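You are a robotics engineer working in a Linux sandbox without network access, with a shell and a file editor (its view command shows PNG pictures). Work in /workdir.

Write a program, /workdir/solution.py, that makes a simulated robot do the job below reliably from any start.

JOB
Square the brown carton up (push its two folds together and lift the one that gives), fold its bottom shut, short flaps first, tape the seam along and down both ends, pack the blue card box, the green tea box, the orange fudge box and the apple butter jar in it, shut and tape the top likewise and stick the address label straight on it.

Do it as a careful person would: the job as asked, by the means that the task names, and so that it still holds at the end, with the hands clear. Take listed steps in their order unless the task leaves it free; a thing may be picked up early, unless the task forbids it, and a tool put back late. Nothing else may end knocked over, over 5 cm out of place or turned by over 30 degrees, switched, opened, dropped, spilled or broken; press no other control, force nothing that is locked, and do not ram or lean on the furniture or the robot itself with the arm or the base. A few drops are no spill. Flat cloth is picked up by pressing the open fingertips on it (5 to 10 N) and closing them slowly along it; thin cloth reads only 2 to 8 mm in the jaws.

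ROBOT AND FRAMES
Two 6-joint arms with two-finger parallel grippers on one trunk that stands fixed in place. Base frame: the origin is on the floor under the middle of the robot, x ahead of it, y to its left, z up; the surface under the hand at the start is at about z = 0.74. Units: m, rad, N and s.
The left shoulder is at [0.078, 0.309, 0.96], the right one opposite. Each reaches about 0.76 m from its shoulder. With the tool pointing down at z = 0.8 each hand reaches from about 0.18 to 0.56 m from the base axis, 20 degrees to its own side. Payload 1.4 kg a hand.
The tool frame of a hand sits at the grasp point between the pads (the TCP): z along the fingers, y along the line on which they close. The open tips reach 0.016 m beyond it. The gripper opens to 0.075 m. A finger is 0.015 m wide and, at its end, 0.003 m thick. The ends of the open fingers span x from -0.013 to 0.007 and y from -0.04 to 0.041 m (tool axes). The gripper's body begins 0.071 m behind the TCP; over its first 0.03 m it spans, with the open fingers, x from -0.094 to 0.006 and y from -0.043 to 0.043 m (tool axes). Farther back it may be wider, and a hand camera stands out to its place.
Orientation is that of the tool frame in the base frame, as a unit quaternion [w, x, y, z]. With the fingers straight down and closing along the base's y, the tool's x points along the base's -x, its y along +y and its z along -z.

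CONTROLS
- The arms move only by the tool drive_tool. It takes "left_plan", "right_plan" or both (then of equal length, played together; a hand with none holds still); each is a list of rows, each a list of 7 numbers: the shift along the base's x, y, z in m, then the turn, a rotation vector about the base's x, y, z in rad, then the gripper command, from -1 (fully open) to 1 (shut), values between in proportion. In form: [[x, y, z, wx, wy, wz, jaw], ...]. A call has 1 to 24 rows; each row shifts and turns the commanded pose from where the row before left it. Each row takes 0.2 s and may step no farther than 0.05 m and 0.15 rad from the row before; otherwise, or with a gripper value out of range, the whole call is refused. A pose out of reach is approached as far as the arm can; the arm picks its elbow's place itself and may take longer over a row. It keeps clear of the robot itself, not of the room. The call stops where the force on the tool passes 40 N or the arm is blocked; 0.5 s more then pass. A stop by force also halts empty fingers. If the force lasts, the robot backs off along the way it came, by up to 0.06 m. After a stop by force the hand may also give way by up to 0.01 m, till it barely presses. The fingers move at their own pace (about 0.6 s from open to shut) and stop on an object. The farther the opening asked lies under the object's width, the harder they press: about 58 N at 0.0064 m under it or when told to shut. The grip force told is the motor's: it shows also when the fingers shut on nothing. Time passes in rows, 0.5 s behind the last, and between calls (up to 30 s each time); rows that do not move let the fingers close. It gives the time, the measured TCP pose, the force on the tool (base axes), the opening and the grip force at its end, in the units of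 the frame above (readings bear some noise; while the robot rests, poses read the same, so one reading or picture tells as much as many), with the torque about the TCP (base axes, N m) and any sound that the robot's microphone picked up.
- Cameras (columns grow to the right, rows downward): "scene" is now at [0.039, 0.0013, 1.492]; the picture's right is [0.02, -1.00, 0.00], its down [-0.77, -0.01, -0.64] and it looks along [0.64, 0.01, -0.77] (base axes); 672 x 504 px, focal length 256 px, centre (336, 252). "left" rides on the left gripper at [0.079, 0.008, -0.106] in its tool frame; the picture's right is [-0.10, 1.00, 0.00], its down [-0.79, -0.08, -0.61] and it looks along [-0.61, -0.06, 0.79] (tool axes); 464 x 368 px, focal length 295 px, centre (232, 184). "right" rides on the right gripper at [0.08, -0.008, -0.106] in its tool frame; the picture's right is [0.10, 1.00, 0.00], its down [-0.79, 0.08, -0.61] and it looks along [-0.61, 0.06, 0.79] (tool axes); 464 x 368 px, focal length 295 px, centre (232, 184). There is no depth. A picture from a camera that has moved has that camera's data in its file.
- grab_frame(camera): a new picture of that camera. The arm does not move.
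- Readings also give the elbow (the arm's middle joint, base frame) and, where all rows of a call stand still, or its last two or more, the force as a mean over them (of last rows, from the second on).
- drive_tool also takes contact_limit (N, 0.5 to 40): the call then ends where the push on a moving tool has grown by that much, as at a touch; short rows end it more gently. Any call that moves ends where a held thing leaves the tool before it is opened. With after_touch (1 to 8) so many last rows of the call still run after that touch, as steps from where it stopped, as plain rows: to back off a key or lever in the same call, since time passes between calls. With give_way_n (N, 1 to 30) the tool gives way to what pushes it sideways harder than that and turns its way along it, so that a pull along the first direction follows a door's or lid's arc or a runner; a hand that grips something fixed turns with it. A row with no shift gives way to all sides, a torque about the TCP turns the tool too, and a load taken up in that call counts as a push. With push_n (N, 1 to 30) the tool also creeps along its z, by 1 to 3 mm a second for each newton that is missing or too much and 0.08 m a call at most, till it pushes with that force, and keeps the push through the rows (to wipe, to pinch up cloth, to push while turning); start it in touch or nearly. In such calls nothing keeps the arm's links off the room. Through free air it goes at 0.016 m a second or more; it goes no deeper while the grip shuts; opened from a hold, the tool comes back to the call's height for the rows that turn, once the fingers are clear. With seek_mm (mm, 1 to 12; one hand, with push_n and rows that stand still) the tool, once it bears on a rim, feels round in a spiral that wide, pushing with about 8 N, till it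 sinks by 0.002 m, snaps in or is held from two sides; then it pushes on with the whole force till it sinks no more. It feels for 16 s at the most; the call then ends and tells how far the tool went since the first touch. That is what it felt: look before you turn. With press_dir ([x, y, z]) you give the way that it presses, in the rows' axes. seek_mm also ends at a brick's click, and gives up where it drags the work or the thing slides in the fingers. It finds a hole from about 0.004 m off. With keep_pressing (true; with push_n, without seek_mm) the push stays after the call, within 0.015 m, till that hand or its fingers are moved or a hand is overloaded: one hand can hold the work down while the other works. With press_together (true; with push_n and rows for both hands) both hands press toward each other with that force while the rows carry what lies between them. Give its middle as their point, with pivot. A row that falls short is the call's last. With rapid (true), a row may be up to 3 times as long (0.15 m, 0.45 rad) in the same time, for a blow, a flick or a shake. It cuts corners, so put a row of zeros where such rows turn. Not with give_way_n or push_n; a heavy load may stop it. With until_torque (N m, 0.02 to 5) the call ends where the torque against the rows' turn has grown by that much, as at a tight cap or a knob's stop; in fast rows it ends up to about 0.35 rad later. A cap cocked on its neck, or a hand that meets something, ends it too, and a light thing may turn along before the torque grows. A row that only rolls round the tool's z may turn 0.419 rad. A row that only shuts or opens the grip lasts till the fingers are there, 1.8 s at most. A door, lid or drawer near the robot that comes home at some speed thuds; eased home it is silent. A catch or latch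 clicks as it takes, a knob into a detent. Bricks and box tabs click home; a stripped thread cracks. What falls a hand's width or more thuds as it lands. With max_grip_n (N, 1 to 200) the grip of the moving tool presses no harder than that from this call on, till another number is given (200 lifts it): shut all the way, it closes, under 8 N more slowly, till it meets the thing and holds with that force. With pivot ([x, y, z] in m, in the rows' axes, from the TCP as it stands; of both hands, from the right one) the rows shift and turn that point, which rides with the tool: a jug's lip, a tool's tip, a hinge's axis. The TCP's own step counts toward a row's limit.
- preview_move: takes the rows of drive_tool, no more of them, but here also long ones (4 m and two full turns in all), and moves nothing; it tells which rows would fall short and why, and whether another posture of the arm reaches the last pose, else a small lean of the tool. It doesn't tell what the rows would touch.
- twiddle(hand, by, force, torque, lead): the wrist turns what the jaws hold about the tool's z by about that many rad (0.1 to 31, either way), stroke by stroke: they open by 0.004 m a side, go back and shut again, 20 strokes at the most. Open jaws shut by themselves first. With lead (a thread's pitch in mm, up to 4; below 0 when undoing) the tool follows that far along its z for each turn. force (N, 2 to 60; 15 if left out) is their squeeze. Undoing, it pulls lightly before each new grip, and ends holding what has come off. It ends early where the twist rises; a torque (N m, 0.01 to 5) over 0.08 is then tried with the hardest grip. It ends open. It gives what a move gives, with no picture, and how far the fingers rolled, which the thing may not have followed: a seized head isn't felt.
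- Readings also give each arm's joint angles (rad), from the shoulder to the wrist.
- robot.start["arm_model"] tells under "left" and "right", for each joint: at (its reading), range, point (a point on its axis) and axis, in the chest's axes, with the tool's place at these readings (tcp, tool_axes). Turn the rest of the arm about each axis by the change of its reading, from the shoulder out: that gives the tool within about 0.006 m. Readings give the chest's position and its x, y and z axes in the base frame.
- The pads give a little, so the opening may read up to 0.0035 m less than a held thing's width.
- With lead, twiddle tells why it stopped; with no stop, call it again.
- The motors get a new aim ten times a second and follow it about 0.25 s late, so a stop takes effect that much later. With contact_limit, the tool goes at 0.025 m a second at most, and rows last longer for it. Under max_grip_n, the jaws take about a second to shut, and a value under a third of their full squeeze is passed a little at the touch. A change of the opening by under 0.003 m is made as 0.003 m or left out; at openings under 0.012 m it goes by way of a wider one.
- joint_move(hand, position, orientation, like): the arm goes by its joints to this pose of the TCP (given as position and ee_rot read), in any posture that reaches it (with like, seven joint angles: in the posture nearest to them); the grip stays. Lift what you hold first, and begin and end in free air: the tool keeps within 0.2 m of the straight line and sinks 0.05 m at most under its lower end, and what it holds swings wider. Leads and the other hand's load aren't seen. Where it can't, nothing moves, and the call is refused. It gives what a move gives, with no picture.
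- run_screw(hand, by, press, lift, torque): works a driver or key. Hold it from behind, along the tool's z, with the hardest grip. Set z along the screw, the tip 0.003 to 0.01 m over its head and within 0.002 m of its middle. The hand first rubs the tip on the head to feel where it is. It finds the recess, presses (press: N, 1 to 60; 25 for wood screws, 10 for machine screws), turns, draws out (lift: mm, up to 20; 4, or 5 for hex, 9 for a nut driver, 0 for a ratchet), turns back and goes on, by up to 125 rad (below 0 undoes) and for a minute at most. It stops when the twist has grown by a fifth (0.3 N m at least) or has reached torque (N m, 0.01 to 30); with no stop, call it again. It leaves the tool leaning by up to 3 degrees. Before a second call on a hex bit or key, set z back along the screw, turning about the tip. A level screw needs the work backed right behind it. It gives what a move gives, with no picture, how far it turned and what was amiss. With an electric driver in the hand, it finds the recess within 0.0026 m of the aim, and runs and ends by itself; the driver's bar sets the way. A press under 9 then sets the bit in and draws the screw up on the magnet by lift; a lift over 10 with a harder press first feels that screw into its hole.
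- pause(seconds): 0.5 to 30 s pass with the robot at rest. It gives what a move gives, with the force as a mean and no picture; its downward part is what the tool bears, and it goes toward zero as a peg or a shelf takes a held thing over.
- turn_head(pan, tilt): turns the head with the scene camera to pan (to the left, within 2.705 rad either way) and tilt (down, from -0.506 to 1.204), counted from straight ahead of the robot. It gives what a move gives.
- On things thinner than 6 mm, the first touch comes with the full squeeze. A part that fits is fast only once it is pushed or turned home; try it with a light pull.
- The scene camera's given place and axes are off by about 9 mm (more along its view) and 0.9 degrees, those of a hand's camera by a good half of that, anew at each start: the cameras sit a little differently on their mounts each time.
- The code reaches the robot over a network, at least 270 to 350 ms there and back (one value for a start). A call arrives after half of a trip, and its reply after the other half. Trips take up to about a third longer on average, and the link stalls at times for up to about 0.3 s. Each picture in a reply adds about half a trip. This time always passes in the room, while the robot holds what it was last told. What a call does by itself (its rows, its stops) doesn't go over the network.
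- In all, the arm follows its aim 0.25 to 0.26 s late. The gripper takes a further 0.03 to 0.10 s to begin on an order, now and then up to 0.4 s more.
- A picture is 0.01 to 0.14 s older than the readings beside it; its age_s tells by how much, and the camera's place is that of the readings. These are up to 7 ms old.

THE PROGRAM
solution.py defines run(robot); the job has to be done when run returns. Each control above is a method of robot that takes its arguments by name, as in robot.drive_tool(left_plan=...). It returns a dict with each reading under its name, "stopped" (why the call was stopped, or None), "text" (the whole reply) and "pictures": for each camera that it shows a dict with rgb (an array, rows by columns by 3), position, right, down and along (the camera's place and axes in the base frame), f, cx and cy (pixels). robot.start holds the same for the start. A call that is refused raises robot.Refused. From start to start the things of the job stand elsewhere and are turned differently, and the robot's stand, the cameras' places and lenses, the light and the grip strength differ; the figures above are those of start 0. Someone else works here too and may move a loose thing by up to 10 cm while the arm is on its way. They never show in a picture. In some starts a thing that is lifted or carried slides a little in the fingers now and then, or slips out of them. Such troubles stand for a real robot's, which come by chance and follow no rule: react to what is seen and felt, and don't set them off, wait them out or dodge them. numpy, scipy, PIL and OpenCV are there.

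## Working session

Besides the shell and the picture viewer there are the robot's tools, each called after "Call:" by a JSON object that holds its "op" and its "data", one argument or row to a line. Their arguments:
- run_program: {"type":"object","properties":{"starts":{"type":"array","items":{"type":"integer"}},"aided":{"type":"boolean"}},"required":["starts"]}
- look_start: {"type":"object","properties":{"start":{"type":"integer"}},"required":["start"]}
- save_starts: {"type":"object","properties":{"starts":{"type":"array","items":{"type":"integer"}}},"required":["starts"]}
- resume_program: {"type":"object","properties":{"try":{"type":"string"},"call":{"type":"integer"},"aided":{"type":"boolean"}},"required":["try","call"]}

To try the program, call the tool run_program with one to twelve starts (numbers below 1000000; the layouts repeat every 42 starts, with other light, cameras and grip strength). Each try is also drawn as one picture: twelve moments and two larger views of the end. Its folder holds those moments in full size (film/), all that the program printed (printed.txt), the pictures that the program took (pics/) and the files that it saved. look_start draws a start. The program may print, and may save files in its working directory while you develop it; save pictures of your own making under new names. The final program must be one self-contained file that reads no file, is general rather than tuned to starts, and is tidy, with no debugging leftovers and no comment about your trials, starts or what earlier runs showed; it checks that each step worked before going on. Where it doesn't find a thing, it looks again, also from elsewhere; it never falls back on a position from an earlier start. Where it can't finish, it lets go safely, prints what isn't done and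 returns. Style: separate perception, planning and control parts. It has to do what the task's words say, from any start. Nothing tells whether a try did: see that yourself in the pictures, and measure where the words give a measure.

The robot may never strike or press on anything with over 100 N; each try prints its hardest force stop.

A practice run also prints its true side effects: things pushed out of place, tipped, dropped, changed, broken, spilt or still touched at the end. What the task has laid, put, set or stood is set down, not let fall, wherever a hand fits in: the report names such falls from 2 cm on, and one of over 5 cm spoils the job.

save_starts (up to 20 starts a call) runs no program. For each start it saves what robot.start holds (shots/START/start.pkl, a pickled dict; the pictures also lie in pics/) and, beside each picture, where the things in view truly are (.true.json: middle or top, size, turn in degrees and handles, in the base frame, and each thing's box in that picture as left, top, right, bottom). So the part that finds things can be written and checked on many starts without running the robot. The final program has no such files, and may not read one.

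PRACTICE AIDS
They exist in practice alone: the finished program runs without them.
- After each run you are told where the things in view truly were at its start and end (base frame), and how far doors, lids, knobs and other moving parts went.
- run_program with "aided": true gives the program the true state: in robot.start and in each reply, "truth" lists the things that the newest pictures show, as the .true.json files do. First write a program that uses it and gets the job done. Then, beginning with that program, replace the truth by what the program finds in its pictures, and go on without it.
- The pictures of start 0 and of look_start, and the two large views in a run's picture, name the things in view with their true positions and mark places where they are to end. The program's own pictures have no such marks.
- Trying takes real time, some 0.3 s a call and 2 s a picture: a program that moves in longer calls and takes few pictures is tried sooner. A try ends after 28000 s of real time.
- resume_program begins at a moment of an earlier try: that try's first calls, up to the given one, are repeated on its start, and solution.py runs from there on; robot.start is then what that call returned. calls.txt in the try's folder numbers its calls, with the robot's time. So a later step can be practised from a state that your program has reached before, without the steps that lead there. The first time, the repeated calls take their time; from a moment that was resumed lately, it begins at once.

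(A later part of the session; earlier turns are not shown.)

```bash
cd /workdir; cat src/30_things.py src/40_perception.py
```

```text
# ======================================================================================
# Things
# ======================================================================================

def disc(radius, *heights):
    angles = np.arange(0, 360, 22.5)
    return np.vstack([vectors(radius * cosd(angles), radius * sind(angles), z) for z in heights])


@dataclass(frozen=True)
class Thing:
    """Something that stands on the table: boxes give its bulk, hulls its outline in a picture."""
    x: float
    y: float
    yaw: float

    @property
    def frame(self):
        return Frame.level(self.x, self.y, self.yaw)

    def boxes(self):
        raise NotImplementedError

    def hulls(self):
        return [box.corners() for box in self.boxes()]

    def holes(self):
        return []

    def points(self, spacing=0.04):
        return np.vstack([box.points(spacing) for box in self.boxes()])

    def apart(self, other):
        return np.hypot(self.x - other.x, self.y - other.y)

    def toward(self, other, shares):
        """Frames on the way to the place of another."""
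        return Frame.level(self.x + (other.x - self.x) * shares, self.y + (other.y - self.y) * shares,
                           self.yaw + (other.yaw - self.yaw) * shares)


@dataclass(frozen=True)
class Table(Thing):
    """Its frame lies in the middle of the near edge."""
    DEPTH, WIDTH = 0.65, 1.2

    def boxes(self):
        return [self.frame.box((0, -self.WIDTH / 2, -0.03), (self.DEPTH, self.WIDTH / 2, 0))]

    def hulls(self):
        return [self.boxes()[0].corners()[1::2]]

    def inset(self, points):
        """How far points lie within the edges."""
        x, y, _ = np.moveaxis(self.frame.local(points), -1, 0)
        return np.min([x, self.DEPTH - x, self.WIDTH / 2 - np.abs(y)], 0)


@dataclass(frozen=True)
class Leaflet(Thing):
    """A board that leans away from the robot; its frame lies on its foot."""
    WIDTH, HEIGHT, LEAN = 0.42, 0.297, 28

    def boxes(self):
        return [self.frame.child(NIL, Ry(self.LEAN)).box((-0.004, -self.WIDTH / 2, 0),
                                                         (0.05, self.WIDTH / 2, self.HEIGHT))]

    def hulls(self):
        return [self.frame.child(NIL, Ry(self.LEAN)).box((0, -self.WIDTH / 2, 0),
                                                         (0, self.WIDTH / 2, self.HEIGHT)).corners()]


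LABEL = V(0.114, 0.076, 0)


@dataclass(frozen=True)
class Feeder(Thing):
    """The label lies on top and juts out toward the frame's -x."""
    HEIGHT, LABEL_AT = 0.075, -0.026

    def boxes(self):
        return [self.frame.box((-0.056, -0.057, 0), (0.056, 0.057, self.HEIGHT)), self.label()]

    def label(self):
        return Box(self.frame.at(self.LABEL_AT, 0, self.HEIGHT), self.frame.axes, LABEL / 2)

    def hulls(self):
        return [self.boxes()[0].corners()]

    def holes(self):
        return [self.label().corners()]


@dataclass(frozen=True)
class Good(Thing):
    name: str
    size: tuple
    tint: tuple                         # log of red over green and of green over blue
    tolerance: tuple                    # spread in hue and least share of the tint's strength
    round: bool = False
    z: float = TABLE_Z

    @property
    def frame(self):
        return Frame.level(self.x, self.y, self.yaw, self.z)

    def boxes(self):
        long, wide, high = self.size
        return [self.frame.box((-long / 2, -wide / 2, 0), (long / 2, wide / 2, high))]

    def hulls(self):
        """Of the jar, only the lid."""
        long, _, high = self.size
        return [self.frame.place(disc(long / 2, high - 0.011, high))] if self.round else super().hulls()


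GOODS = [Good(0, 0, 0, 'blue card box', (0.09, 0.058, 0.02), (-0.33, -0.55), (0.5, 0.3)),
         Good(0, 0, 0, 'green tea box', (0.1, 0.052, 0.038), (-0.42, 0.46), (0.5, 0.22)),
         Good(0, 0, 0, 'orange fudge box', (0.075, 0.048, 0.03), (0.62, 0.8), (0.4, 0.5)),
         Good(0, 0, 0, 'apple butter jar', (0.048, 0.048, 0.048), (0.17, 0.63), (0.27, 0.4), round=True)]


@dataclass(frozen=True)
class Gun(Thing):
    """The tape gun on its side; its frame lies under the roller, with x from handle to roller."""
    ROLL = V(-0.117, 0.056, 0)
    MIDDLE = 0.029                      # height of the tape's and the handle's middle
    WEIGHT, CENTRE = 4.5, V(-0.155, 0.05, MIDDLE)

    def handle(self):
        return self.frame.box((-0.294, 0.02, 0.013), (-0.175, 0.045, 0.045))

    def boxes(self):
        return [self.handle(), self.frame.box((-0.12, -0.013, 0), (0.013, 0.035, 0.056)),
                *[self.frame.child(self.ROLL, Rz(yaw)).box((-0.056, -0.03, 0), (0.056, 0.03, 0.058))
                  for yaw in (0, 60, 120)]]

    def hulls(self):
        """Only the red parts: handle and hub."""
        return [self.handle().corners(), self.frame.place(self.ROLL + disc(0.038, 0.056))]


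@dataclass(frozen=True)
class Carton(Thing):
    """The carton, lying on a long wall or standing on one end, with its frame on the table.

    The lead end faces the robot or is up. Flap angles count inward from straight on; those of the
    lead end are, as it stands, the near, right, far and left flap's.
    """
    standing: bool = False
    shear: float = 2.0                  # angle between the walls: 0 flat, 90 square
    near: float = 0.0
    right: float = 0.0
    far: float = 0.0
    left: float = 0.0
    tail_shut: bool = False

    LONG, WIDE, WALL, FLAP, CARD = 0.2234, 0.1634, 0.101, 0.08, 0.0035

    @property
    def rim(self):
        """Frame in the middle of the upper flaps' hinges, as the carton stands."""
        return self.frame.child(V(0, 0, self.WALL + (2 * self.CARD if self.tail_shut else self.FLAP + 0.001)))

    def panels(self):
        """The four corners of each wall, then of each lead flap, then of each open tail flap."""
        slant = self.WIDE * V(sind(self.shear), -cosd(self.shear), 0)
        first = V(0, self.LONG / 2, 0) - (slant / 2 if self.standing else 0)
        ring = first + np.array([NIL, V(0, -self.LONG, 0), V(0, -self.LONG, 0) + slant, slant])
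        start, end = ring, np.roll(ring, -1, 0)
        inward = np.cross(UP, end - start) / length(end - start)[:, None]
        angles = V(self.near, self.right, self.far, self.left)[:, None]
        sunk = V(0, 0.004, 0, 0.004)[:, None] * UP
        reach = self.FLAP * (cosd(angles) * UP + sind(angles) * inward)

        def strip(low, high):
            return np.stack([start + low, end + low, end + high, start + high], 1)
        quads = [strip(-self.WALL * UP, NIL), strip(-sunk, reach - sunk)]
        if not self.tail_shut:
            quads.append(strip(-self.WALL * UP, sunk - (self.WALL + self.FLAP) * UP))
        elif self.standing:
            quads[0] = strip(-(self.WALL + self.CARD) * UP, NIL)
        if self.standing:
            return self.rim.place(np.concatenate(quads))
        return self.frame.child(V(-self.WALL / 2, 0, self.CARD), Ry(-90)).place(np.concatenate(quads))

    def hulls(self):
        panels = self.panels()
        return [*panels, panels[:4, :2].reshape(-1, 3)] if self.tail_shut else list(panels)

    def boxes(self):
        boxes = []
        for a, b, _, d in self.panels():
            u, v = (b - a) / length(b - a), (d - a) / length(d - a)
            boxes.append(Box((b + d) / 2, np.c_[u, v, np.cross(u, v)],
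                             V(length(b - a), length(d - a), self.CARD) / 2))
        return boxes


@dataclass
class Scene:
    """What is known to be where."""
    table: Table
    leaflet: Leaflet
    feeder: Feeder
    gun: Gun
    carton: Carton
    goods: dict

    def things(self, *without):
        things = [self.leaflet, self.feeder, self.gun, self.carton, *self.goods.values()]
        return [thing for thing in things if thing and not any(thing is out for out in without)]

    def room(self, *without):
        return Room([box for thing in self.things(*without) for box in thing.boxes()], self.table.boxes())


# ======================================================================================
# Perception
# ======================================================================================

def ramp(values, zero, one):
    return np.clip((values - zero) / (one - zero), 0, 1)


def filled(likeness):
    """The likeness with the print on its patches taken as part of them."""
    patches = cv2.morphologyEx(np.uint8(likeness > 0.5), cv2.MORPH_CLOSE, np.ones((3, 3)))
    cv2.drawContours(patches, cv2.findContours(patches, cv2.RETR_EXTERNAL, cv2.CHAIN_APPROX_SIMPLE)[0], -1, 1, -1)
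    return np.maximum(likeness, cv2.erode(patches, np.ones((3, 3))))


@dataclass
class Camera(Frame):
    focal: float
    centre: np.ndarray

    @staticmethod
    def of(picture):
        return Camera(V(*picture['position']), np.c_[picture['right'], picture['down'], picture['along']],
                      picture['f'], V(picture['cx'], picture['cy']) - 0.5)

    def adjusted(self, errors):
        """The camera shifted and turned in its own axes."""
        return replace(self, origin=self.place(errors[:3]), axes=self.axes @ turn_of(errors[3:6]))

    def project(self, points):
        local = self.local(points)
        return self.centre + self.focal * local[..., :2] / np.maximum(local[..., 2:], 0.02)

    def ground(self, pixels, z=TABLE_Z):
        u, v = np.moveaxis((pixels - self.centre) / self.focal, -1, 0)
        rays = self.along(u, v, 1)
        return self.origin + rays * ((z - self.origin[2]) / np.minimum(rays[..., 2:], -1e-3))


class View(Camera):
    """One picture, with its camera and with its colours told relative to the table's."""

    def __init__(self, camera, rgb):
        super().__init__(camera.origin, camera.axes, camera.focal, camera.centre)
        rgb = np.asarray(rgb, np.float32)
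        self.shape = rgb.shape[:2]
        self.hidden = np.zeros(self.shape, bool)
        sample = rgb[self.mask([BASE.box((0.3, -0.6, TABLE_Z), (0.6, 0.35, TABLE_Z)).corners()])]
        sample = sample if len(sample) > 500 else rgb.reshape(-1, 3)
        pale = sample[sample.max(1) < 1.4 * sample.min(1) + 2]
        pale = pale if len(pale) > 100 else sample
        self.tone = rgb / np.median(pale[pale.mean(1) >= np.percentile(pale.mean(1), 50)], 0)
        self.light = self.tone.mean(2)
        self.tint = -np.diff(np.log(self.tone + 0.03))

    def read(self, image, points):
        """The values of an image where the points are seen."""
        u, v = np.moveaxis(np.clip(self.project(points) + 0.5, 0, V(*self.shape[::-1]) - 1).astype(int), -1, 0)
        return image[v, u]

    def draw(self, canvas, hulls, value=1, corner=0, zoom=1):
        for hull in hulls:
            pixels = np.clip((self.project(hull) - corner + 0.5) * zoom - 0.5, -9000, 9000)
            cv2.fillConvexPoly(canvas, cv2.convexHull(np.int32(np.round(pixels * 16))), value, shift=4)

    def mask(self, hulls, grow=0):
        canvas = np.zeros(self.shape, np.uint8)
        self.draw(canvas, hulls)
        return cv2.dilate(canvas, np.ones((2 * grow + 1,) * 2)) > 0

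    def hide(self, centres, radii):
        """Mark what the given balls cover as not seen."""
        canvas = np.zeros(self.shape, np.uint8)
        rim = np.c_[disc(1, 0)[:, :2], np.zeros(16)] @ self.axes.T
        self.draw(canvas, [centre + rim * (1.1 * radius + 0.007) for centre, radius in zip(centres, radii)
                           if (centre - self.origin) @ self.axes[:, 2] > radius + 0.03])
        self.hidden |= cv2.morphologyEx(canvas, cv2.MORPH_CLOSE, np.ones((7, 7))) > 0

    def brown(self):
        return ramp(self.tint.sum(-1), 0.1, 0.32)

    def dark(self):
        """Black, or a dark bluish grey, but not a shadow."""
        bluish = ramp(self.light, 0.7, 0.5) * ramp(self.tint.sum(-1), -0.02, -0.1)
        return np.maximum(ramp(self.light, 0.38, 0.26), bluish) * ramp(length(self.tint), 0.45, 0.3)

    def pale(self):
        return ramp(length(self.tint), 0.2, 0.1) * ramp(self.light, 0.4, 0.6)

    def red(self):
        return ramp(self.tint[..., 0] - np.abs(self.tint[..., 1]), 0.15, 0.45)

    def tinted(self, tint, spread, least):
        """How much each pixel has the hue of a tint, and at least the given share of its strength."""
        tint = V(*tint)
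        share = self.tint @ tint / np.dot(tint, tint)
        askew = length(self.tint - share[..., None] * tint) / length(tint)
        return (ramp(share, least - 0.12, least + 0.12)
                * ramp(askew / np.maximum(share, 0.3), spread + 0.1, spread - 0.1))

    def plain(self):
        """Where the picture is bright and of one colour for some way round."""
        smooth, window = cv2.GaussianBlur(np.float32(self.tone), (0, 0), 1.2), np.ones((19, 19))
        spread = (cv2.dilate(smooth, window) - cv2.erode(smooth, window)).max(-1)
        return (spread < 0.3 * self.light) & (self.light > 0.4) & ~self.hidden

    def blobs(self, likeness, z, smallest):
        """Places on a level of the patches that are alike, the largest first."""
        found = cv2.morphologyEx(np.uint8((likeness > 0.5) & ~self.hidden), cv2.MORPH_CLOSE, np.ones((3, 3)))
        _, _, stats, centres = cv2.connectedComponentsWithStats(found)
        places = self.ground(centres[1:], z)
        areas = stats[1:, cv2.CC_STAT_AREA] * (length(places - self.origin) / self.focal) ** 2
        return [places[i] for i in np.argsort(-areas) if areas[i] > smallest]


class Fit:
    """Fits the outline of a thing to evidence that is 1 on it, -1 off it and 0 where unknown."""

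    def __init__(self, view, evidence, things, margin=0.05):
        self.view = view
        points = np.vstack([hull for thing in things for hull in thing.hulls()])
        pixels = view.project(points)
        pad = margin * view.focal / length(points.mean(0) - view.origin)
        size = V(*view.shape[::-1])
        self.corner = np.clip(pixels.min(0) - pad, 0, size - 2).astype(int)
        (u0, v0), (u1, v1) = self.corner, np.clip(pixels.max(0) + pad, self.corner + 2, size).astype(int)
        self.zoom = int(np.clip(500 / max(u1 - u0, v1 - v0), 1, 5))
        crop = cv2.GaussianBlur(np.float32(np.where(view.hidden, 0, evidence)[v0:v1, u0:u1]), (0, 0), 0.9)
        self.evidence = cv2.resize(crop, None, fx=self.zoom, fy=self.zoom, interpolation=cv2.INTER_LINEAR)

    def outline(self, thing):
        canvas = np.zeros(self.evidence.shape, np.uint8)
        self.view.draw(canvas, thing.hulls(), 1, self.corner, self.zoom)
        self.view.draw(canvas, thing.holes(), 0, self.corner, self.zoom)
        return canvas

    def score(self, thing):
        """Evidence within the outline, in pixels."""
        canvas = self.outline(thing)
        return cv2.mean(self.evidence, canvas)[0] * cv2.countNonZero(canvas) / self.zoom ** 2

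    def quality(self, thing):
        """Mean evidence within the outline, and the share of a band round it that speaks against it."""
        canvas = self.outline(thing)
        inner, outer = (cv2.dilate(canvas, np.ones((2 * n * self.zoom + 1,) * 2)) for n in (1, 4))
        return cv2.mean(self.evidence, canvas)[0], cv2.mean(np.maximum(self.evidence, 0), outer - inner)[0]

    def refine(self, guesses, steps, keep=3, stiffness=0.0, rounds=5):
        """Climb from the best guesses by steps in the named fields, which halve each round."""
        names, sizes = list(steps), V(*steps.values())
        random = np.random.default_rng(0)
        results = []
        for guess in sorted(guesses, key=self.score, reverse=True)[:keep]:
            start = V(*[getattr(guess, name) for name in names])

            def varied(offset):
                return replace(guess, **dict(zip(names, start + offset * sizes)))

            def merit(offset):
                return self.score(varied(offset)) - np.sum(stiffness * offset ** 2)
            best = np.zeros(len(names))
            top = merit(best)
            for scale in 0.5 ** np.arange(rounds):
                for _ in range(12):
                    before = top
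                    mixed = random.normal(size=(len(names), len(names))) / np.sqrt(len(names))
                    for move in np.vstack([np.eye(len(names)), mixed]) * scale:
                        for trial in (best + move, best - move):
                            if (value := merit(trial)) > top:
                                best, top = trial, value
                                break
                    if top < before + 0.05:
                        break
            results.append((top, varied(best)))
        return max(results, key=lambda result: result[0])[1]


PLACE = dict(x=0.008, y=0.008, yaw=6)


def find_table(view):
    guesses = [Table(x, y, 0) for x in np.arange(0.1, 0.4, 0.05) for y in np.arange(-0.5, 0.2, 0.05)]
    fit = Fit(view, 2 * filled(view.pale()) - 1, guesses)
    table = fit.refine(guesses, dict(x=0.02, y=0.02, yaw=2), keep=1, rounds=4)
    return table if fit.quality(table)[0] > 0.2 else None


def find_leaflet(view, table):
    evidence = np.where(view.mask(table.hulls(), 1), 0, 2 * filled(view.pale() * (view.light > 0.65)) - 1)
    guesses = [Leaflet(x, y, 0) for x in np.arange(0.45, 0.85, 0.03) for y in np.arange(-0.6, 0.3, 0.04)]
    leaflet = Fit(view, evidence, guesses).refine(guesses, PLACE)
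    fit = Fit(view, evidence, [leaflet])
    leaflet = fit.refine([leaflet], PLACE)
    return leaflet if fit.quality(leaflet)[0] > 0.1 else None


def find_by_colour(view, likeness, model, height, yaws, allowed, offsets=(NIL,)):
    """The best fit of a model at the patches that have its colour."""
    found = []
    for place in [p for p in view.blobs(likeness, height, 4e-4) if allowed(p)][:4]:
        guesses = [replace(model, x=x, y=y, yaw=yaw) for yaw in yaws for offset in offsets
                   for x, y, _ in [place - Rz(yaw) @ offset]]
        fit = Fit(view, 2 * likeness - 1, guesses)
        thing = fit.refine(guesses, PLACE)
        inside, around = fit.quality(thing)
        found.append((inside - 2 * around, thing))
    quality, thing = max(found, key=lambda pair: pair[0], default=(0, None))
    return thing if quality > 0.2 else None


def find_good(view, good, allowed):
    likeness = filled(view.tinted(good.tint, *good.tolerance))
    yaws = [0] if good.round else range(0, 180, 15)
    return find_by_colour(view, likeness, good, good.z + 0.8 * good.size[2], yaws, allowed)


def find_feeder(view, allowed):
    offsets = [V(x, y, 0) for x in (-0.015, 0, 0.015) for y in (-0.015, 0, 0.015)]
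    return find_by_colour(view, view.dark(), Feeder(0, 0, 0), TABLE_Z + 0.06, range(-75, 76, 15), allowed, offsets)


def find_gun(view, allowed):
    return find_by_colour(view, filled(view.red()), Gun(0, 0, 0), TABLE_Z + 0.05, range(-90, 91, 15), allowed,
                          [Gun.ROLL, Gun(0, 0, 0).handle().origin * (1, 1, 0)])


def find_fingertip(view, empty, pose, reach):
    """Pixel of the shut fingers' tip, within reach of where it should be, against a view without them."""
    zoom, radius = 5, 9
    expected = view.project(pose.place(TIP))
    corner, size = np.round(expected).astype(int) - radius - reach, 2 * (radius + reach) + 1
    if corner.min() < 0 or (corner + size > view.shape[::-1]).any():
        return None
    window = np.s_[corner[1]:corner[1] + size, corner[0]:corner[0] + size]
    now, before = view.tone[window], empty.tone[window]
    hulls = [pose.place(hull) for hull in SHUT_FINGERS]
    beside = ~view.mask(hulls, 2)[window]
    change = np.float32(length(now - before * np.median(now[beside] / (before[beside] + 1e-3), 0)))
    cover = ramp(change / np.maximum(cv2.dilate(change, np.ones((7, 7))), 0.2), 0.15, 0.7)
    cover = cv2.resize(np.float32(cover), None, fx=zoom, fy=zoom, interpolation=cv2.INTER_LINEAR)
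    shape = np.zeros(cover.shape, np.uint8)
    view.draw(shape, hulls, 1, corner, zoom)
    margin = reach * zoom
    shape = cv2.GaussianBlur(np.float32(shape), (0, 0), 0.6 * zoom)[margin:-margin, margin:-margin]
    middle = len(shape) // 2
    weight = cv2.circle(np.zeros_like(shape), (middle, middle), middle, 1, -1)
    misfit, _, shift, _ = cv2.minMaxLoc(cv2.matchTemplate(cover, shape, cv2.TM_SQDIFF, mask=weight))
    shift = (V(*shift) - margin) / zoom
    good = misfit < 0.25 * (shape * weight).sum() and np.abs(shift).max() < reach
    return expected + shift if good else None


class Calibration:
    """Errors of the scene camera's mount and of the arms, from fingertips seen in pictures.

    The unknowns are of unit spread. With the tool straight down in front of its shoulder, an arm's
    TCP is nearly where it is read, whatever the errors of its joints.
    """

    MOUNT = np.r_[0.006, 0.006, 0.009, np.radians([0.6] * 3)]
    ZEROS = np.radians([0.4, 0.15, 0.15, 2.4, 1.2, 2.7])
    PLACE, NOISE = 0.0015, 0.55

    def __init__(self):
        self.unknowns, self.covariance = np.zeros(24), np.eye(24)
        self.sightings = []
        self.levers = {}
        for arm in ARMS:
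            arm.errors = np.zeros(9)
            self.levers[arm] = arm.jacobian(arm.solve(V(0.33, 0.3 * arm.side, 0.95), DOWN)[0], NIL)

    def camera(self, camera, unknowns=None):
        return camera.adjusted(self.MOUNT * (self.unknowns if unknowns is None else unknowns)[:6])

    def errors(self, arm, unknowns):
        own = unknowns[6:15] if arm is LEFT else unknowns[15:]
        zeros = self.ZEROS * own[:6]
        return np.r_[zeros, self.PLACE * own[6:] - zeros @ self.levers[arm]]

    def pixel(self, unknowns, camera, arm, joints):
        tcp, turn = arm.chain(joints, self.errors(arm, unknowns))[:2]
        return self.camera(camera, unknowns).project(tcp + turn @ TIP)

    def doubt(self, *sighting):
        """Covariance of the pixel at which a fingertip should be seen."""
        centre = self.pixel(self.unknowns, *sighting)
        slopes = np.stack([self.pixel(self.unknowns + step, *sighting) - centre
                           for step in 0.01 * np.eye(24)], -1) / 0.01
        return slopes @ self.covariance @ np.swapaxes(slopes, -1, -2) + self.NOISE ** 2 * np.eye(2)

    def add(self, pixel, *sighting):
        self.sightings.append((pixel, sighting))

        def residuals(unknowns):
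            misses = np.ravel([self.pixel(unknowns, *seen) - at for at, seen in self.sightings])
            return np.r_[unknowns, 2.5 * np.arcsinh(misses / self.NOISE / 2.5)]
        solution = least_squares(residuals, self.unknowns)
        self.unknowns, self.covariance = solution.x, np.linalg.inv(solution.jac.T @ solution.jac)
        for arm in ARMS:
            arm.errors = self.errors(arm, self.unknowns)
```

```bash
cd /workdir; cat src/50_planning.py src/65_places.py
```

```text
# ======================================================================================
# Planning: paths, reach and clearance
# ======================================================================================

@dataclass
class Path:
    """Course of one spot of a hand, with the tool's axes, the opening and the push at each key.

    Arrays with one more leading axis hold variants of the same course.
    """
    arm: Arm
    points: np.ndarray
    turns: np.ndarray
    gaps: np.ndarray = 0.0
    pushes: np.ndarray = (0, 0, 0)
    spot: np.ndarray = tuple(TIP)
    held: np.ndarray = None             # points, in the tool frame, of what the hand holds

    def __post_init__(self):
        self.spot = np.asarray(self.spot, float)
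        shape = np.broadcast_shapes((1,), np.shape(self.points)[:-1], np.shape(self.turns)[:-2],
                                    np.shape(self.gaps), np.shape(self.pushes)[:-1])
        for name, tail in (('points', (3,)), ('turns', (3, 3)), ('gaps', ()), ('pushes', (3,))):
            setattr(self, name, np.broadcast_to(np.asarray(getattr(self, name), float), shape + tail))

    def __len__(self):
        return len(self.points)

    def __getitem__(self, keys):
        return replace(self, points=self.points[keys], turns=self.turns[keys],
                       gaps=self.gaps[keys], pushes=self.pushes[keys])

    def __add__(self, later):
        """This course and then a later one, both told by the later one's spot."""
        first = replace(self, points=self.tcp() + self.turns @ later.spot)
        return replace(later, **{name: np.concatenate([getattr(first, name), getattr(later, name)])
                                 for name in ('points', 'turns', 'gaps', 'pushes')})

    def tcp(self):
        return self.points - self.turns @ self.spot

    def shifted(self, shift, **changes):
        return replace(self, points=self.points + shift, **changes)

    def within(self, frame):
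        """The course, told in a frame or in one frame for each key, in the base frame."""
        return replace(self, points=frame.place(self.points), turns=frame.axes @ self.turns,
                       pushes=turned(frame.axes, self.pushes))

    def joints(self):
        return self.arm.solve(self.tcp(), self.turns)

    def aims(self):
        """Joint angles to command so that the soft joints give the pushes, and their margin."""
        joints, margin = self.joints()
        if self.pushes.any():
            joints = joints + turned(self.arm.jacobian(joints, self.spot), self.pushes) / Arm.STIFFNESS
            margin = np.minimum(margin, np.minimum(joints - Arm.LOW, Arm.HIGH - joints).min(-1))
        return joints, margin

    def steps(self, step):
        """How many rows each leg between two keys needs."""
        return np.ceil(np.max([length(np.diff(self.points, axis=0)) / step,
                               length(turn_between(self.turns[:-1], self.turns[1:])) / min(0.13, 8 * step),
                               length(np.diff(self.pushes, axis=0)) / 2.5,
                               np.ones(len(self) - 1)], 0) - 1e-6).astype(int)

    def divided(self, counts):
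        """The course after its first key, with each leg cut into so many equal parts."""
        leg = np.repeat(np.arange(len(counts)), counts)
        part = np.concatenate([np.arange(1, n + 1) / n for n in counts])[:, None]
        swing = turn_between(self.turns[leg], self.turns[leg + 1]) * part

        def between(values):
            return values[leg] + (values[leg + 1] - values[leg]) * part
        return replace(self, points=between(self.points), turns=turn_of(swing) @ self.turns[leg],
                       gaps=between(self.gaps[:, None])[:, 0], pushes=between(self.pushes))

    def swept(self):
        """Balls (x, y, z, radius) that the arm fills along the course."""
        centres, radii = self.arm.balls(self.joints()[0], self.gaps.max(), self.held)
        return np.c_[centres.reshape(-1, 3), np.tile(radii, len(self))]


@dataclass
class Room:
    """What an arm has to keep clear of. Finger ends and held things may meet the touched boxes."""
    boxes: list
    touched: list
    balls: list = ()                    # of the other arm: a radius and a tree of centres for each size

    MARGIN = 0.03

    def holding(self, *boxes):
        return replace(self, boxes=[*self.boxes, *boxes])

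    def touching(self, *boxes):
        return replace(self, touched=[*self.touched, *boxes])

    def beside(self, *paths):
        """The room with the other arm on the given paths."""
        balls = np.vstack([np.empty((0, 4))] + [path.swept() for path in paths])
        sizes = np.ceil(balls[:, 3] / 0.0045) * 0.0045
        return replace(self, balls=[(balls[sizes == size, 3].max(), cKDTree(balls[sizes == size, :3]))
                                    for size in np.unique(sizes)])

    def space(self, points):
        """How far points stay from what may not be touched."""
        return np.min([box.distance(points) for box in (PLATFORM, *self.boxes)], 0)

    def clearance(self, arm, joints, gap=0.0, held=None):
        centres, radii = arm.balls(joints, gap, held)
        shy = np.ones(len(radii), bool)
        shy[:FINGER_BALLS] = shy[len(HAND):len(radii) - 10] = False
        least = np.full(centres.shape[:-2], 1.0)
        for boxes, some in (([PLATFORM, TRUNK, *self.boxes], slice(None)), (self.touched, shy)):
            for box in boxes:
                least = np.minimum(least, (box.distance(centres[..., some, :]) - radii[some]).min(-1))
        for radius, tree in self.balls:
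            apart = tree.query(centres, distance_upper_bound=radius + 0.09)[0]
            least = np.minimum(least, (apart - radii).min(-1) - radius - 0.008)
        return least

    def route(self, arm, start, goal, gap, held):
        """Postures, ending with the goal, between which the arm can go straight in joint space."""
        if self.touched:
            return replace(self.holding(*self.touched), touched=[]).route(arm, start, goal, gap, held)
        weights = V(0.4, 0.4, 0.3, 0.22, 0.18, 0.12)
        ends = np.array([start, goal])
        at_ends = self.clearance(arm, ends, gap, held) - 0.002

        def apart(first, second):
            return length((first - second) * weights)

        def free(first, second):
            first, second = np.broadcast_arrays(np.atleast_2d(first), np.atleast_2d(second))
            parts = np.linspace(0, 1, int(apart(first, second).max() / 0.02) + 3)[:, None]
            postures = first[:, None] + (second - first)[:, None] * parts
            wanted = np.minimum(self.MARGIN, (at_ends + 0.15 * apart(postures[..., None, :], ends)).min(-1))
            return (self.clearance(arm, postures, gap, held) >= wanted).all(-1)

        if free(start, goal)[0]:
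            return [goal]
        random = np.random.default_rng(0)
        for spread in (0.25, 0.45, 0.7, 0.7):
            vias = start + (goal - start) * random.uniform(-0.2, 1.2, (160, 1)).clip(0, 1)
            vias = vias + spread * (random.normal(size=(160, 6)) - V(0, 0.6, 0.3, 0, 0, 0))
            vias = vias.clip(Arm.LOW + (0.1, 0.5, 0.5, 0.1, 0.4, 0.1), Arm.HIGH - (0.1, 0.1, 0.3, 0.1, 0.4, 0.1))
            vias = vias[(arm.solve(*arm.chain(vias)[:2])[1] > 0.05)
                        & (self.clearance(arm, vias, gap, held) > self.MARGIN)][:60]
            if not len(vias):
                continue
            first, last = vias[free(start, vias)], vias[free(goal, vias)]
            ways = apart(start, first)[:, None] + apart(first[:, None], last) + apart(last, goal)
            i, j = np.unravel_index(np.argsort(ways, None)[:60], ways.shape)
            for k in np.flatnonzero(free(first[i], last[j]))[:1] if len(i) else ():
                return [first[i[k]], last[j[k]], goal]
        raise Setback(f'the {arm.name} arm finds no free way')


@dataclass
class Plan:
    """The paths of a step, what they cost, and the points through which its things are moved."""
    paths: list = field(default_factory=list)
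    cost: float = 0.0
    moved: list = field(default_factory=list)

    def __iter__(self):
        return iter(self.paths)

    def __add__(self, other):
        return Plan(self.paths + other.paths, self.cost + other.cost, self.moved + other.moved)

    def swept(self):
        """Balls (x, y, z, radius) that arms and things fill in this step."""
        return np.vstack([path.swept() for path in self.paths]
                         + [np.c_[points.reshape(-1, 3), np.zeros(points.size // 3)] for points in self.moved])


def choices(*values):
    """Every combination of the values given, as columns that broadcast against a path's keys."""
    return np.array(list(itertools.product(*values)), float).T[..., None]


def tightness(clearance):
    return np.where(clearance > 0, 6 * np.maximum(1 - clearance / Room.MARGIN, 0) ** 2, np.inf)


def choose(costs, *phases):
    """The variant that is best in reach, clearance and its own cost over phases of room and path."""
    arm = phases[0][1].arm
    margin = np.min([path.aims()[1].min(-1) for _, path in phases], 0)
    costs = np.ravel(costs) + 4 * np.maximum(1 - margin / 0.25, 0) ** 2
    order = [i for i in np.argsort(costs) if margin[i] > 0.02]
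    choice, lowest = None, np.inf
    for some in (order[i:i + 12] for i in range(0, len(order), 12)):
        if costs[some[0]] >= lowest - 0.1:
            break
        clear = np.min([room.clearance(arm, path[some].joints()[0], path.gaps.max(), path.held).min(-1)
                        for room, path in phases], 0)
        total = costs[some] + tightness(clear)
        if total.min() < lowest:
            choice, lowest = some[total.argmin()], total.min()
    if choice is None:
        raise Setback(f'the {arm.name} hand has no {"room" if order else "reach"} for the move')
    return Plan([path[choice] for _, path in phases], lowest)


def sweep(room, points):
    """The plan of moving a thing through the given points."""
    cost = float(tightness(room.space(points).min()))
    if cost == np.inf:
        raise Setback('there is no room to move the thing')
    return Plan([], cost, [points])


def cheapest(options, planner, compare=10):
    """The best option and its plan among the first few, by their own costs, that can be planned."""
    plans, trouble = [], Setback('there is no place for the move')
    for cost, option in sorted(options, key=lambda pair: pair[0]):
        try:
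            plans.append((option, planner(option) + Plan(cost=cost)))
        except Setback as setback:
            trouble = setback
        if len(plans) == compare:
            break
    if not plans:
        raise trouble
    return min(plans, key=lambda pair: pair[1].cost)


def by_either_hand(planner):
    return cheapest([(0, arm) for arm in ARMS], planner)[1]


# ======================================================================================
# Planning: where each step is done
# ======================================================================================

SHUT = dict(near=90.0, right=90.0, far=90.0, left=90.0)


def around(thing, xs, ys, yaws, scales=(0.05, 0.05, 15)):
    """Other places for a thing, each with a cost that grows with its distance."""
    return [(np.sum((V(x - thing.x, y - thing.y, yaw - thing.yaw) / scales) ** 2),
             replace(thing, x=x, y=y, yaw=yaw)) for x in xs for y in ys for yaw in yaws]


def resting(table, points, least):
    if table.inset(points).min() < least:
        raise Setback('the place is too near the table\'s edge')


def plan_sealing(carton, table, room):
    """Closing and taping the upper end of the standing carton."""
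    resting(table, carton.panels()[:4].reshape(-1, 3), -0.005)
    plan = sweep(room, carton.points())
    short = plan_short_flaps(carton, room)
    return plan + short + plan_long_flaps(carton, room, short.paths[2]) + plan_taping(carton, GUN_GRASP, room)


@dataclass
class Places:
    """The carton as it is to lie or stand for each stage, and the space that the work needs."""
    flat: Carton
    upturned: Carton
    lying: Carton
    upright: Carton
    needed: np.ndarray

    def in_the_way(self, thing, margin=0.02):
        return min((box.distance(self.needed[:, :3]) - self.needed[:, 3]).min() for box in thing.boxes()) < margin


def choose_places(scene):
    """Places for all stages, as if the goods and the gun were out of the way."""
    table, start = scene.table, scene.carton
    loose = [start, scene.gun, *scene.goods.values()]
    room = scene.room(*loose)
    xs, ys = np.arange(0.345, 0.53, 0.015), np.arange(-0.25, -0.02, 0.02)

    def squaring(flat):
        resting(table, flat.frame.at(V(-0.146, -0.111), V(0, -0.29), 0), 0.012)
        plan = sweep(room, flat.points()) + plan_squaring(flat, room)
        plan += by_either_hand(lambda arm: plan_raising(arm, replace(flat, shear=90), upturned, room))
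        return plan if flat is start else plan + plan_drag(start, flat, room)

    def turning(tube):
        resting(table, tube.frame.at(-0.131, V(-0.112, 0.112), 0), 0.008)
        return (plan_tumble(replace(upturned, **SHUT), tube, room)
                + by_either_hand(lambda arm: plan_raising(arm, tube, upright, room)))

    def at_bottom(carton):
        later = plan_tumble(replace(carton, **SHUT), Carton(0.48, -0.12, 5), Room([], []))
        return plan_sealing(carton, table, room) + Plan(cost=later.cost)

    def at_top(carton):
        later = (plan_stowing(GOODS[1], carton, room)
                 + plan_labelling(scene.feeder, replace(carton, **SHUT), scene.room(scene.feeder, *loose)))
        return plan_sealing(carton, table, room) + Plan(cost=later.cost)

    work = Carton(0.43, -0.13, 30, standing=True, shear=90)
    upturned, bottom = cheapest(around(work, xs, ys, (22, 28, 34, 40), (0.08, 0.08, 20)), at_bottom, 25)
    upright, top = cheapest(around(replace(work, tail_shut=True), xs, ys, (22, 28, 34, 40), (0.08, 0.08, 20)), at_top, 25)
    lying, turn = cheapest(around(Carton(0.46, -0.13, 10, shear=90, tail_shut=True), xs, ys, (-10, 0, 10, 20),
                                  (0.08, 0.08, 30)), turning, 15)
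    options = around(replace(start, x=0.45, y=-0.14, yaw=0), xs, ys, range(-15, 16, 5), (0.1, 0.1, 25))
    flat, square = cheapest([(-1.5, start)] + options, squaring, 25)
    needed = (square + bottom + turn + top).swept()
    return Places(flat, upturned, lying, upright, needed[needed[:, 2] - needed[:, 3] < TABLE_Z + 0.09])


def plan_gun_parking(scene, places):
    """The nearest place for the gun where it is out of the way and can be taken up for taping."""
    gun, room = scene.gun, scene.room(scene.gun)
    later = scene.room(scene.gun, scene.carton).holding(*places.upturned.boxes())

    def parking(target):
        resting(scene.table, target.frame.place(np.array([NIL, Gun.ROLL, Gun.CENTRE])), 0.04)
        if places.in_the_way(target):
            raise Setback('there is no place for the tape gun')
        plan = plan_gun_lift(target, later)
        return Plan(cost=plan.cost) + (Plan() if target is gun else plan_gun_slide(gun, target, room))
    options = around(gun, np.arange(0.4, 0.7, 0.025), np.arange(-0.66, -0.4, 0.025), range(10, 71, 10), (0.15, 0.15, 60))
    return cheapest([(-2, gun)] + options, parking)


def plan_clearing(good, scene, places):
    """The nearest place for a good that is out of the way, and the move there."""
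    room = scene.room(good)

    def clearing(target):
        resting(scene.table, target.points(), 0.01)
        if places.in_the_way(target, 0.03) or room.space(target.points()).min() < 0.035:
            raise Setback(f'there is no place for the {good.name}')
        return by_either_hand(lambda arm: plan_move(arm, good, target, room))
    yaws = good.yaw + V(-90, -45, 0, 45, 90)
    return cheapest(around(good, np.arange(0.25, 0.62, 0.025), np.arange(-0.02, 0.46, 0.025), yaws,
                           (0.2, 0.2, 120)), clearing, 6)


def plan_passing(good, scene):
    """A place from which the right hand can pack a good, and the move there."""
    room = scene.room(good)

    def passing(target):
        resting(scene.table, target.points(), 0.005)
        if room.space(target.points()).min() < 0.025:
            raise Setback(f'there is no place for the {good.name}')
        onward = Plan(cost=plan_packing(target, scene.carton, scene.room(good, scene.carton)).cost)
        return by_either_hand(lambda arm: plan_move(arm, good, target, room)) + onward
    yaws = good.yaw + np.arange(-90, 91, 30)
    return cheapest(around(replace(good, x=0.32, y=0.09), np.arange(0.24, 0.5, 0.025), np.arange(-0.04, 0.2, 0.025),
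                           yaws, (0.08, 0.06, 150)), passing, 12)
```

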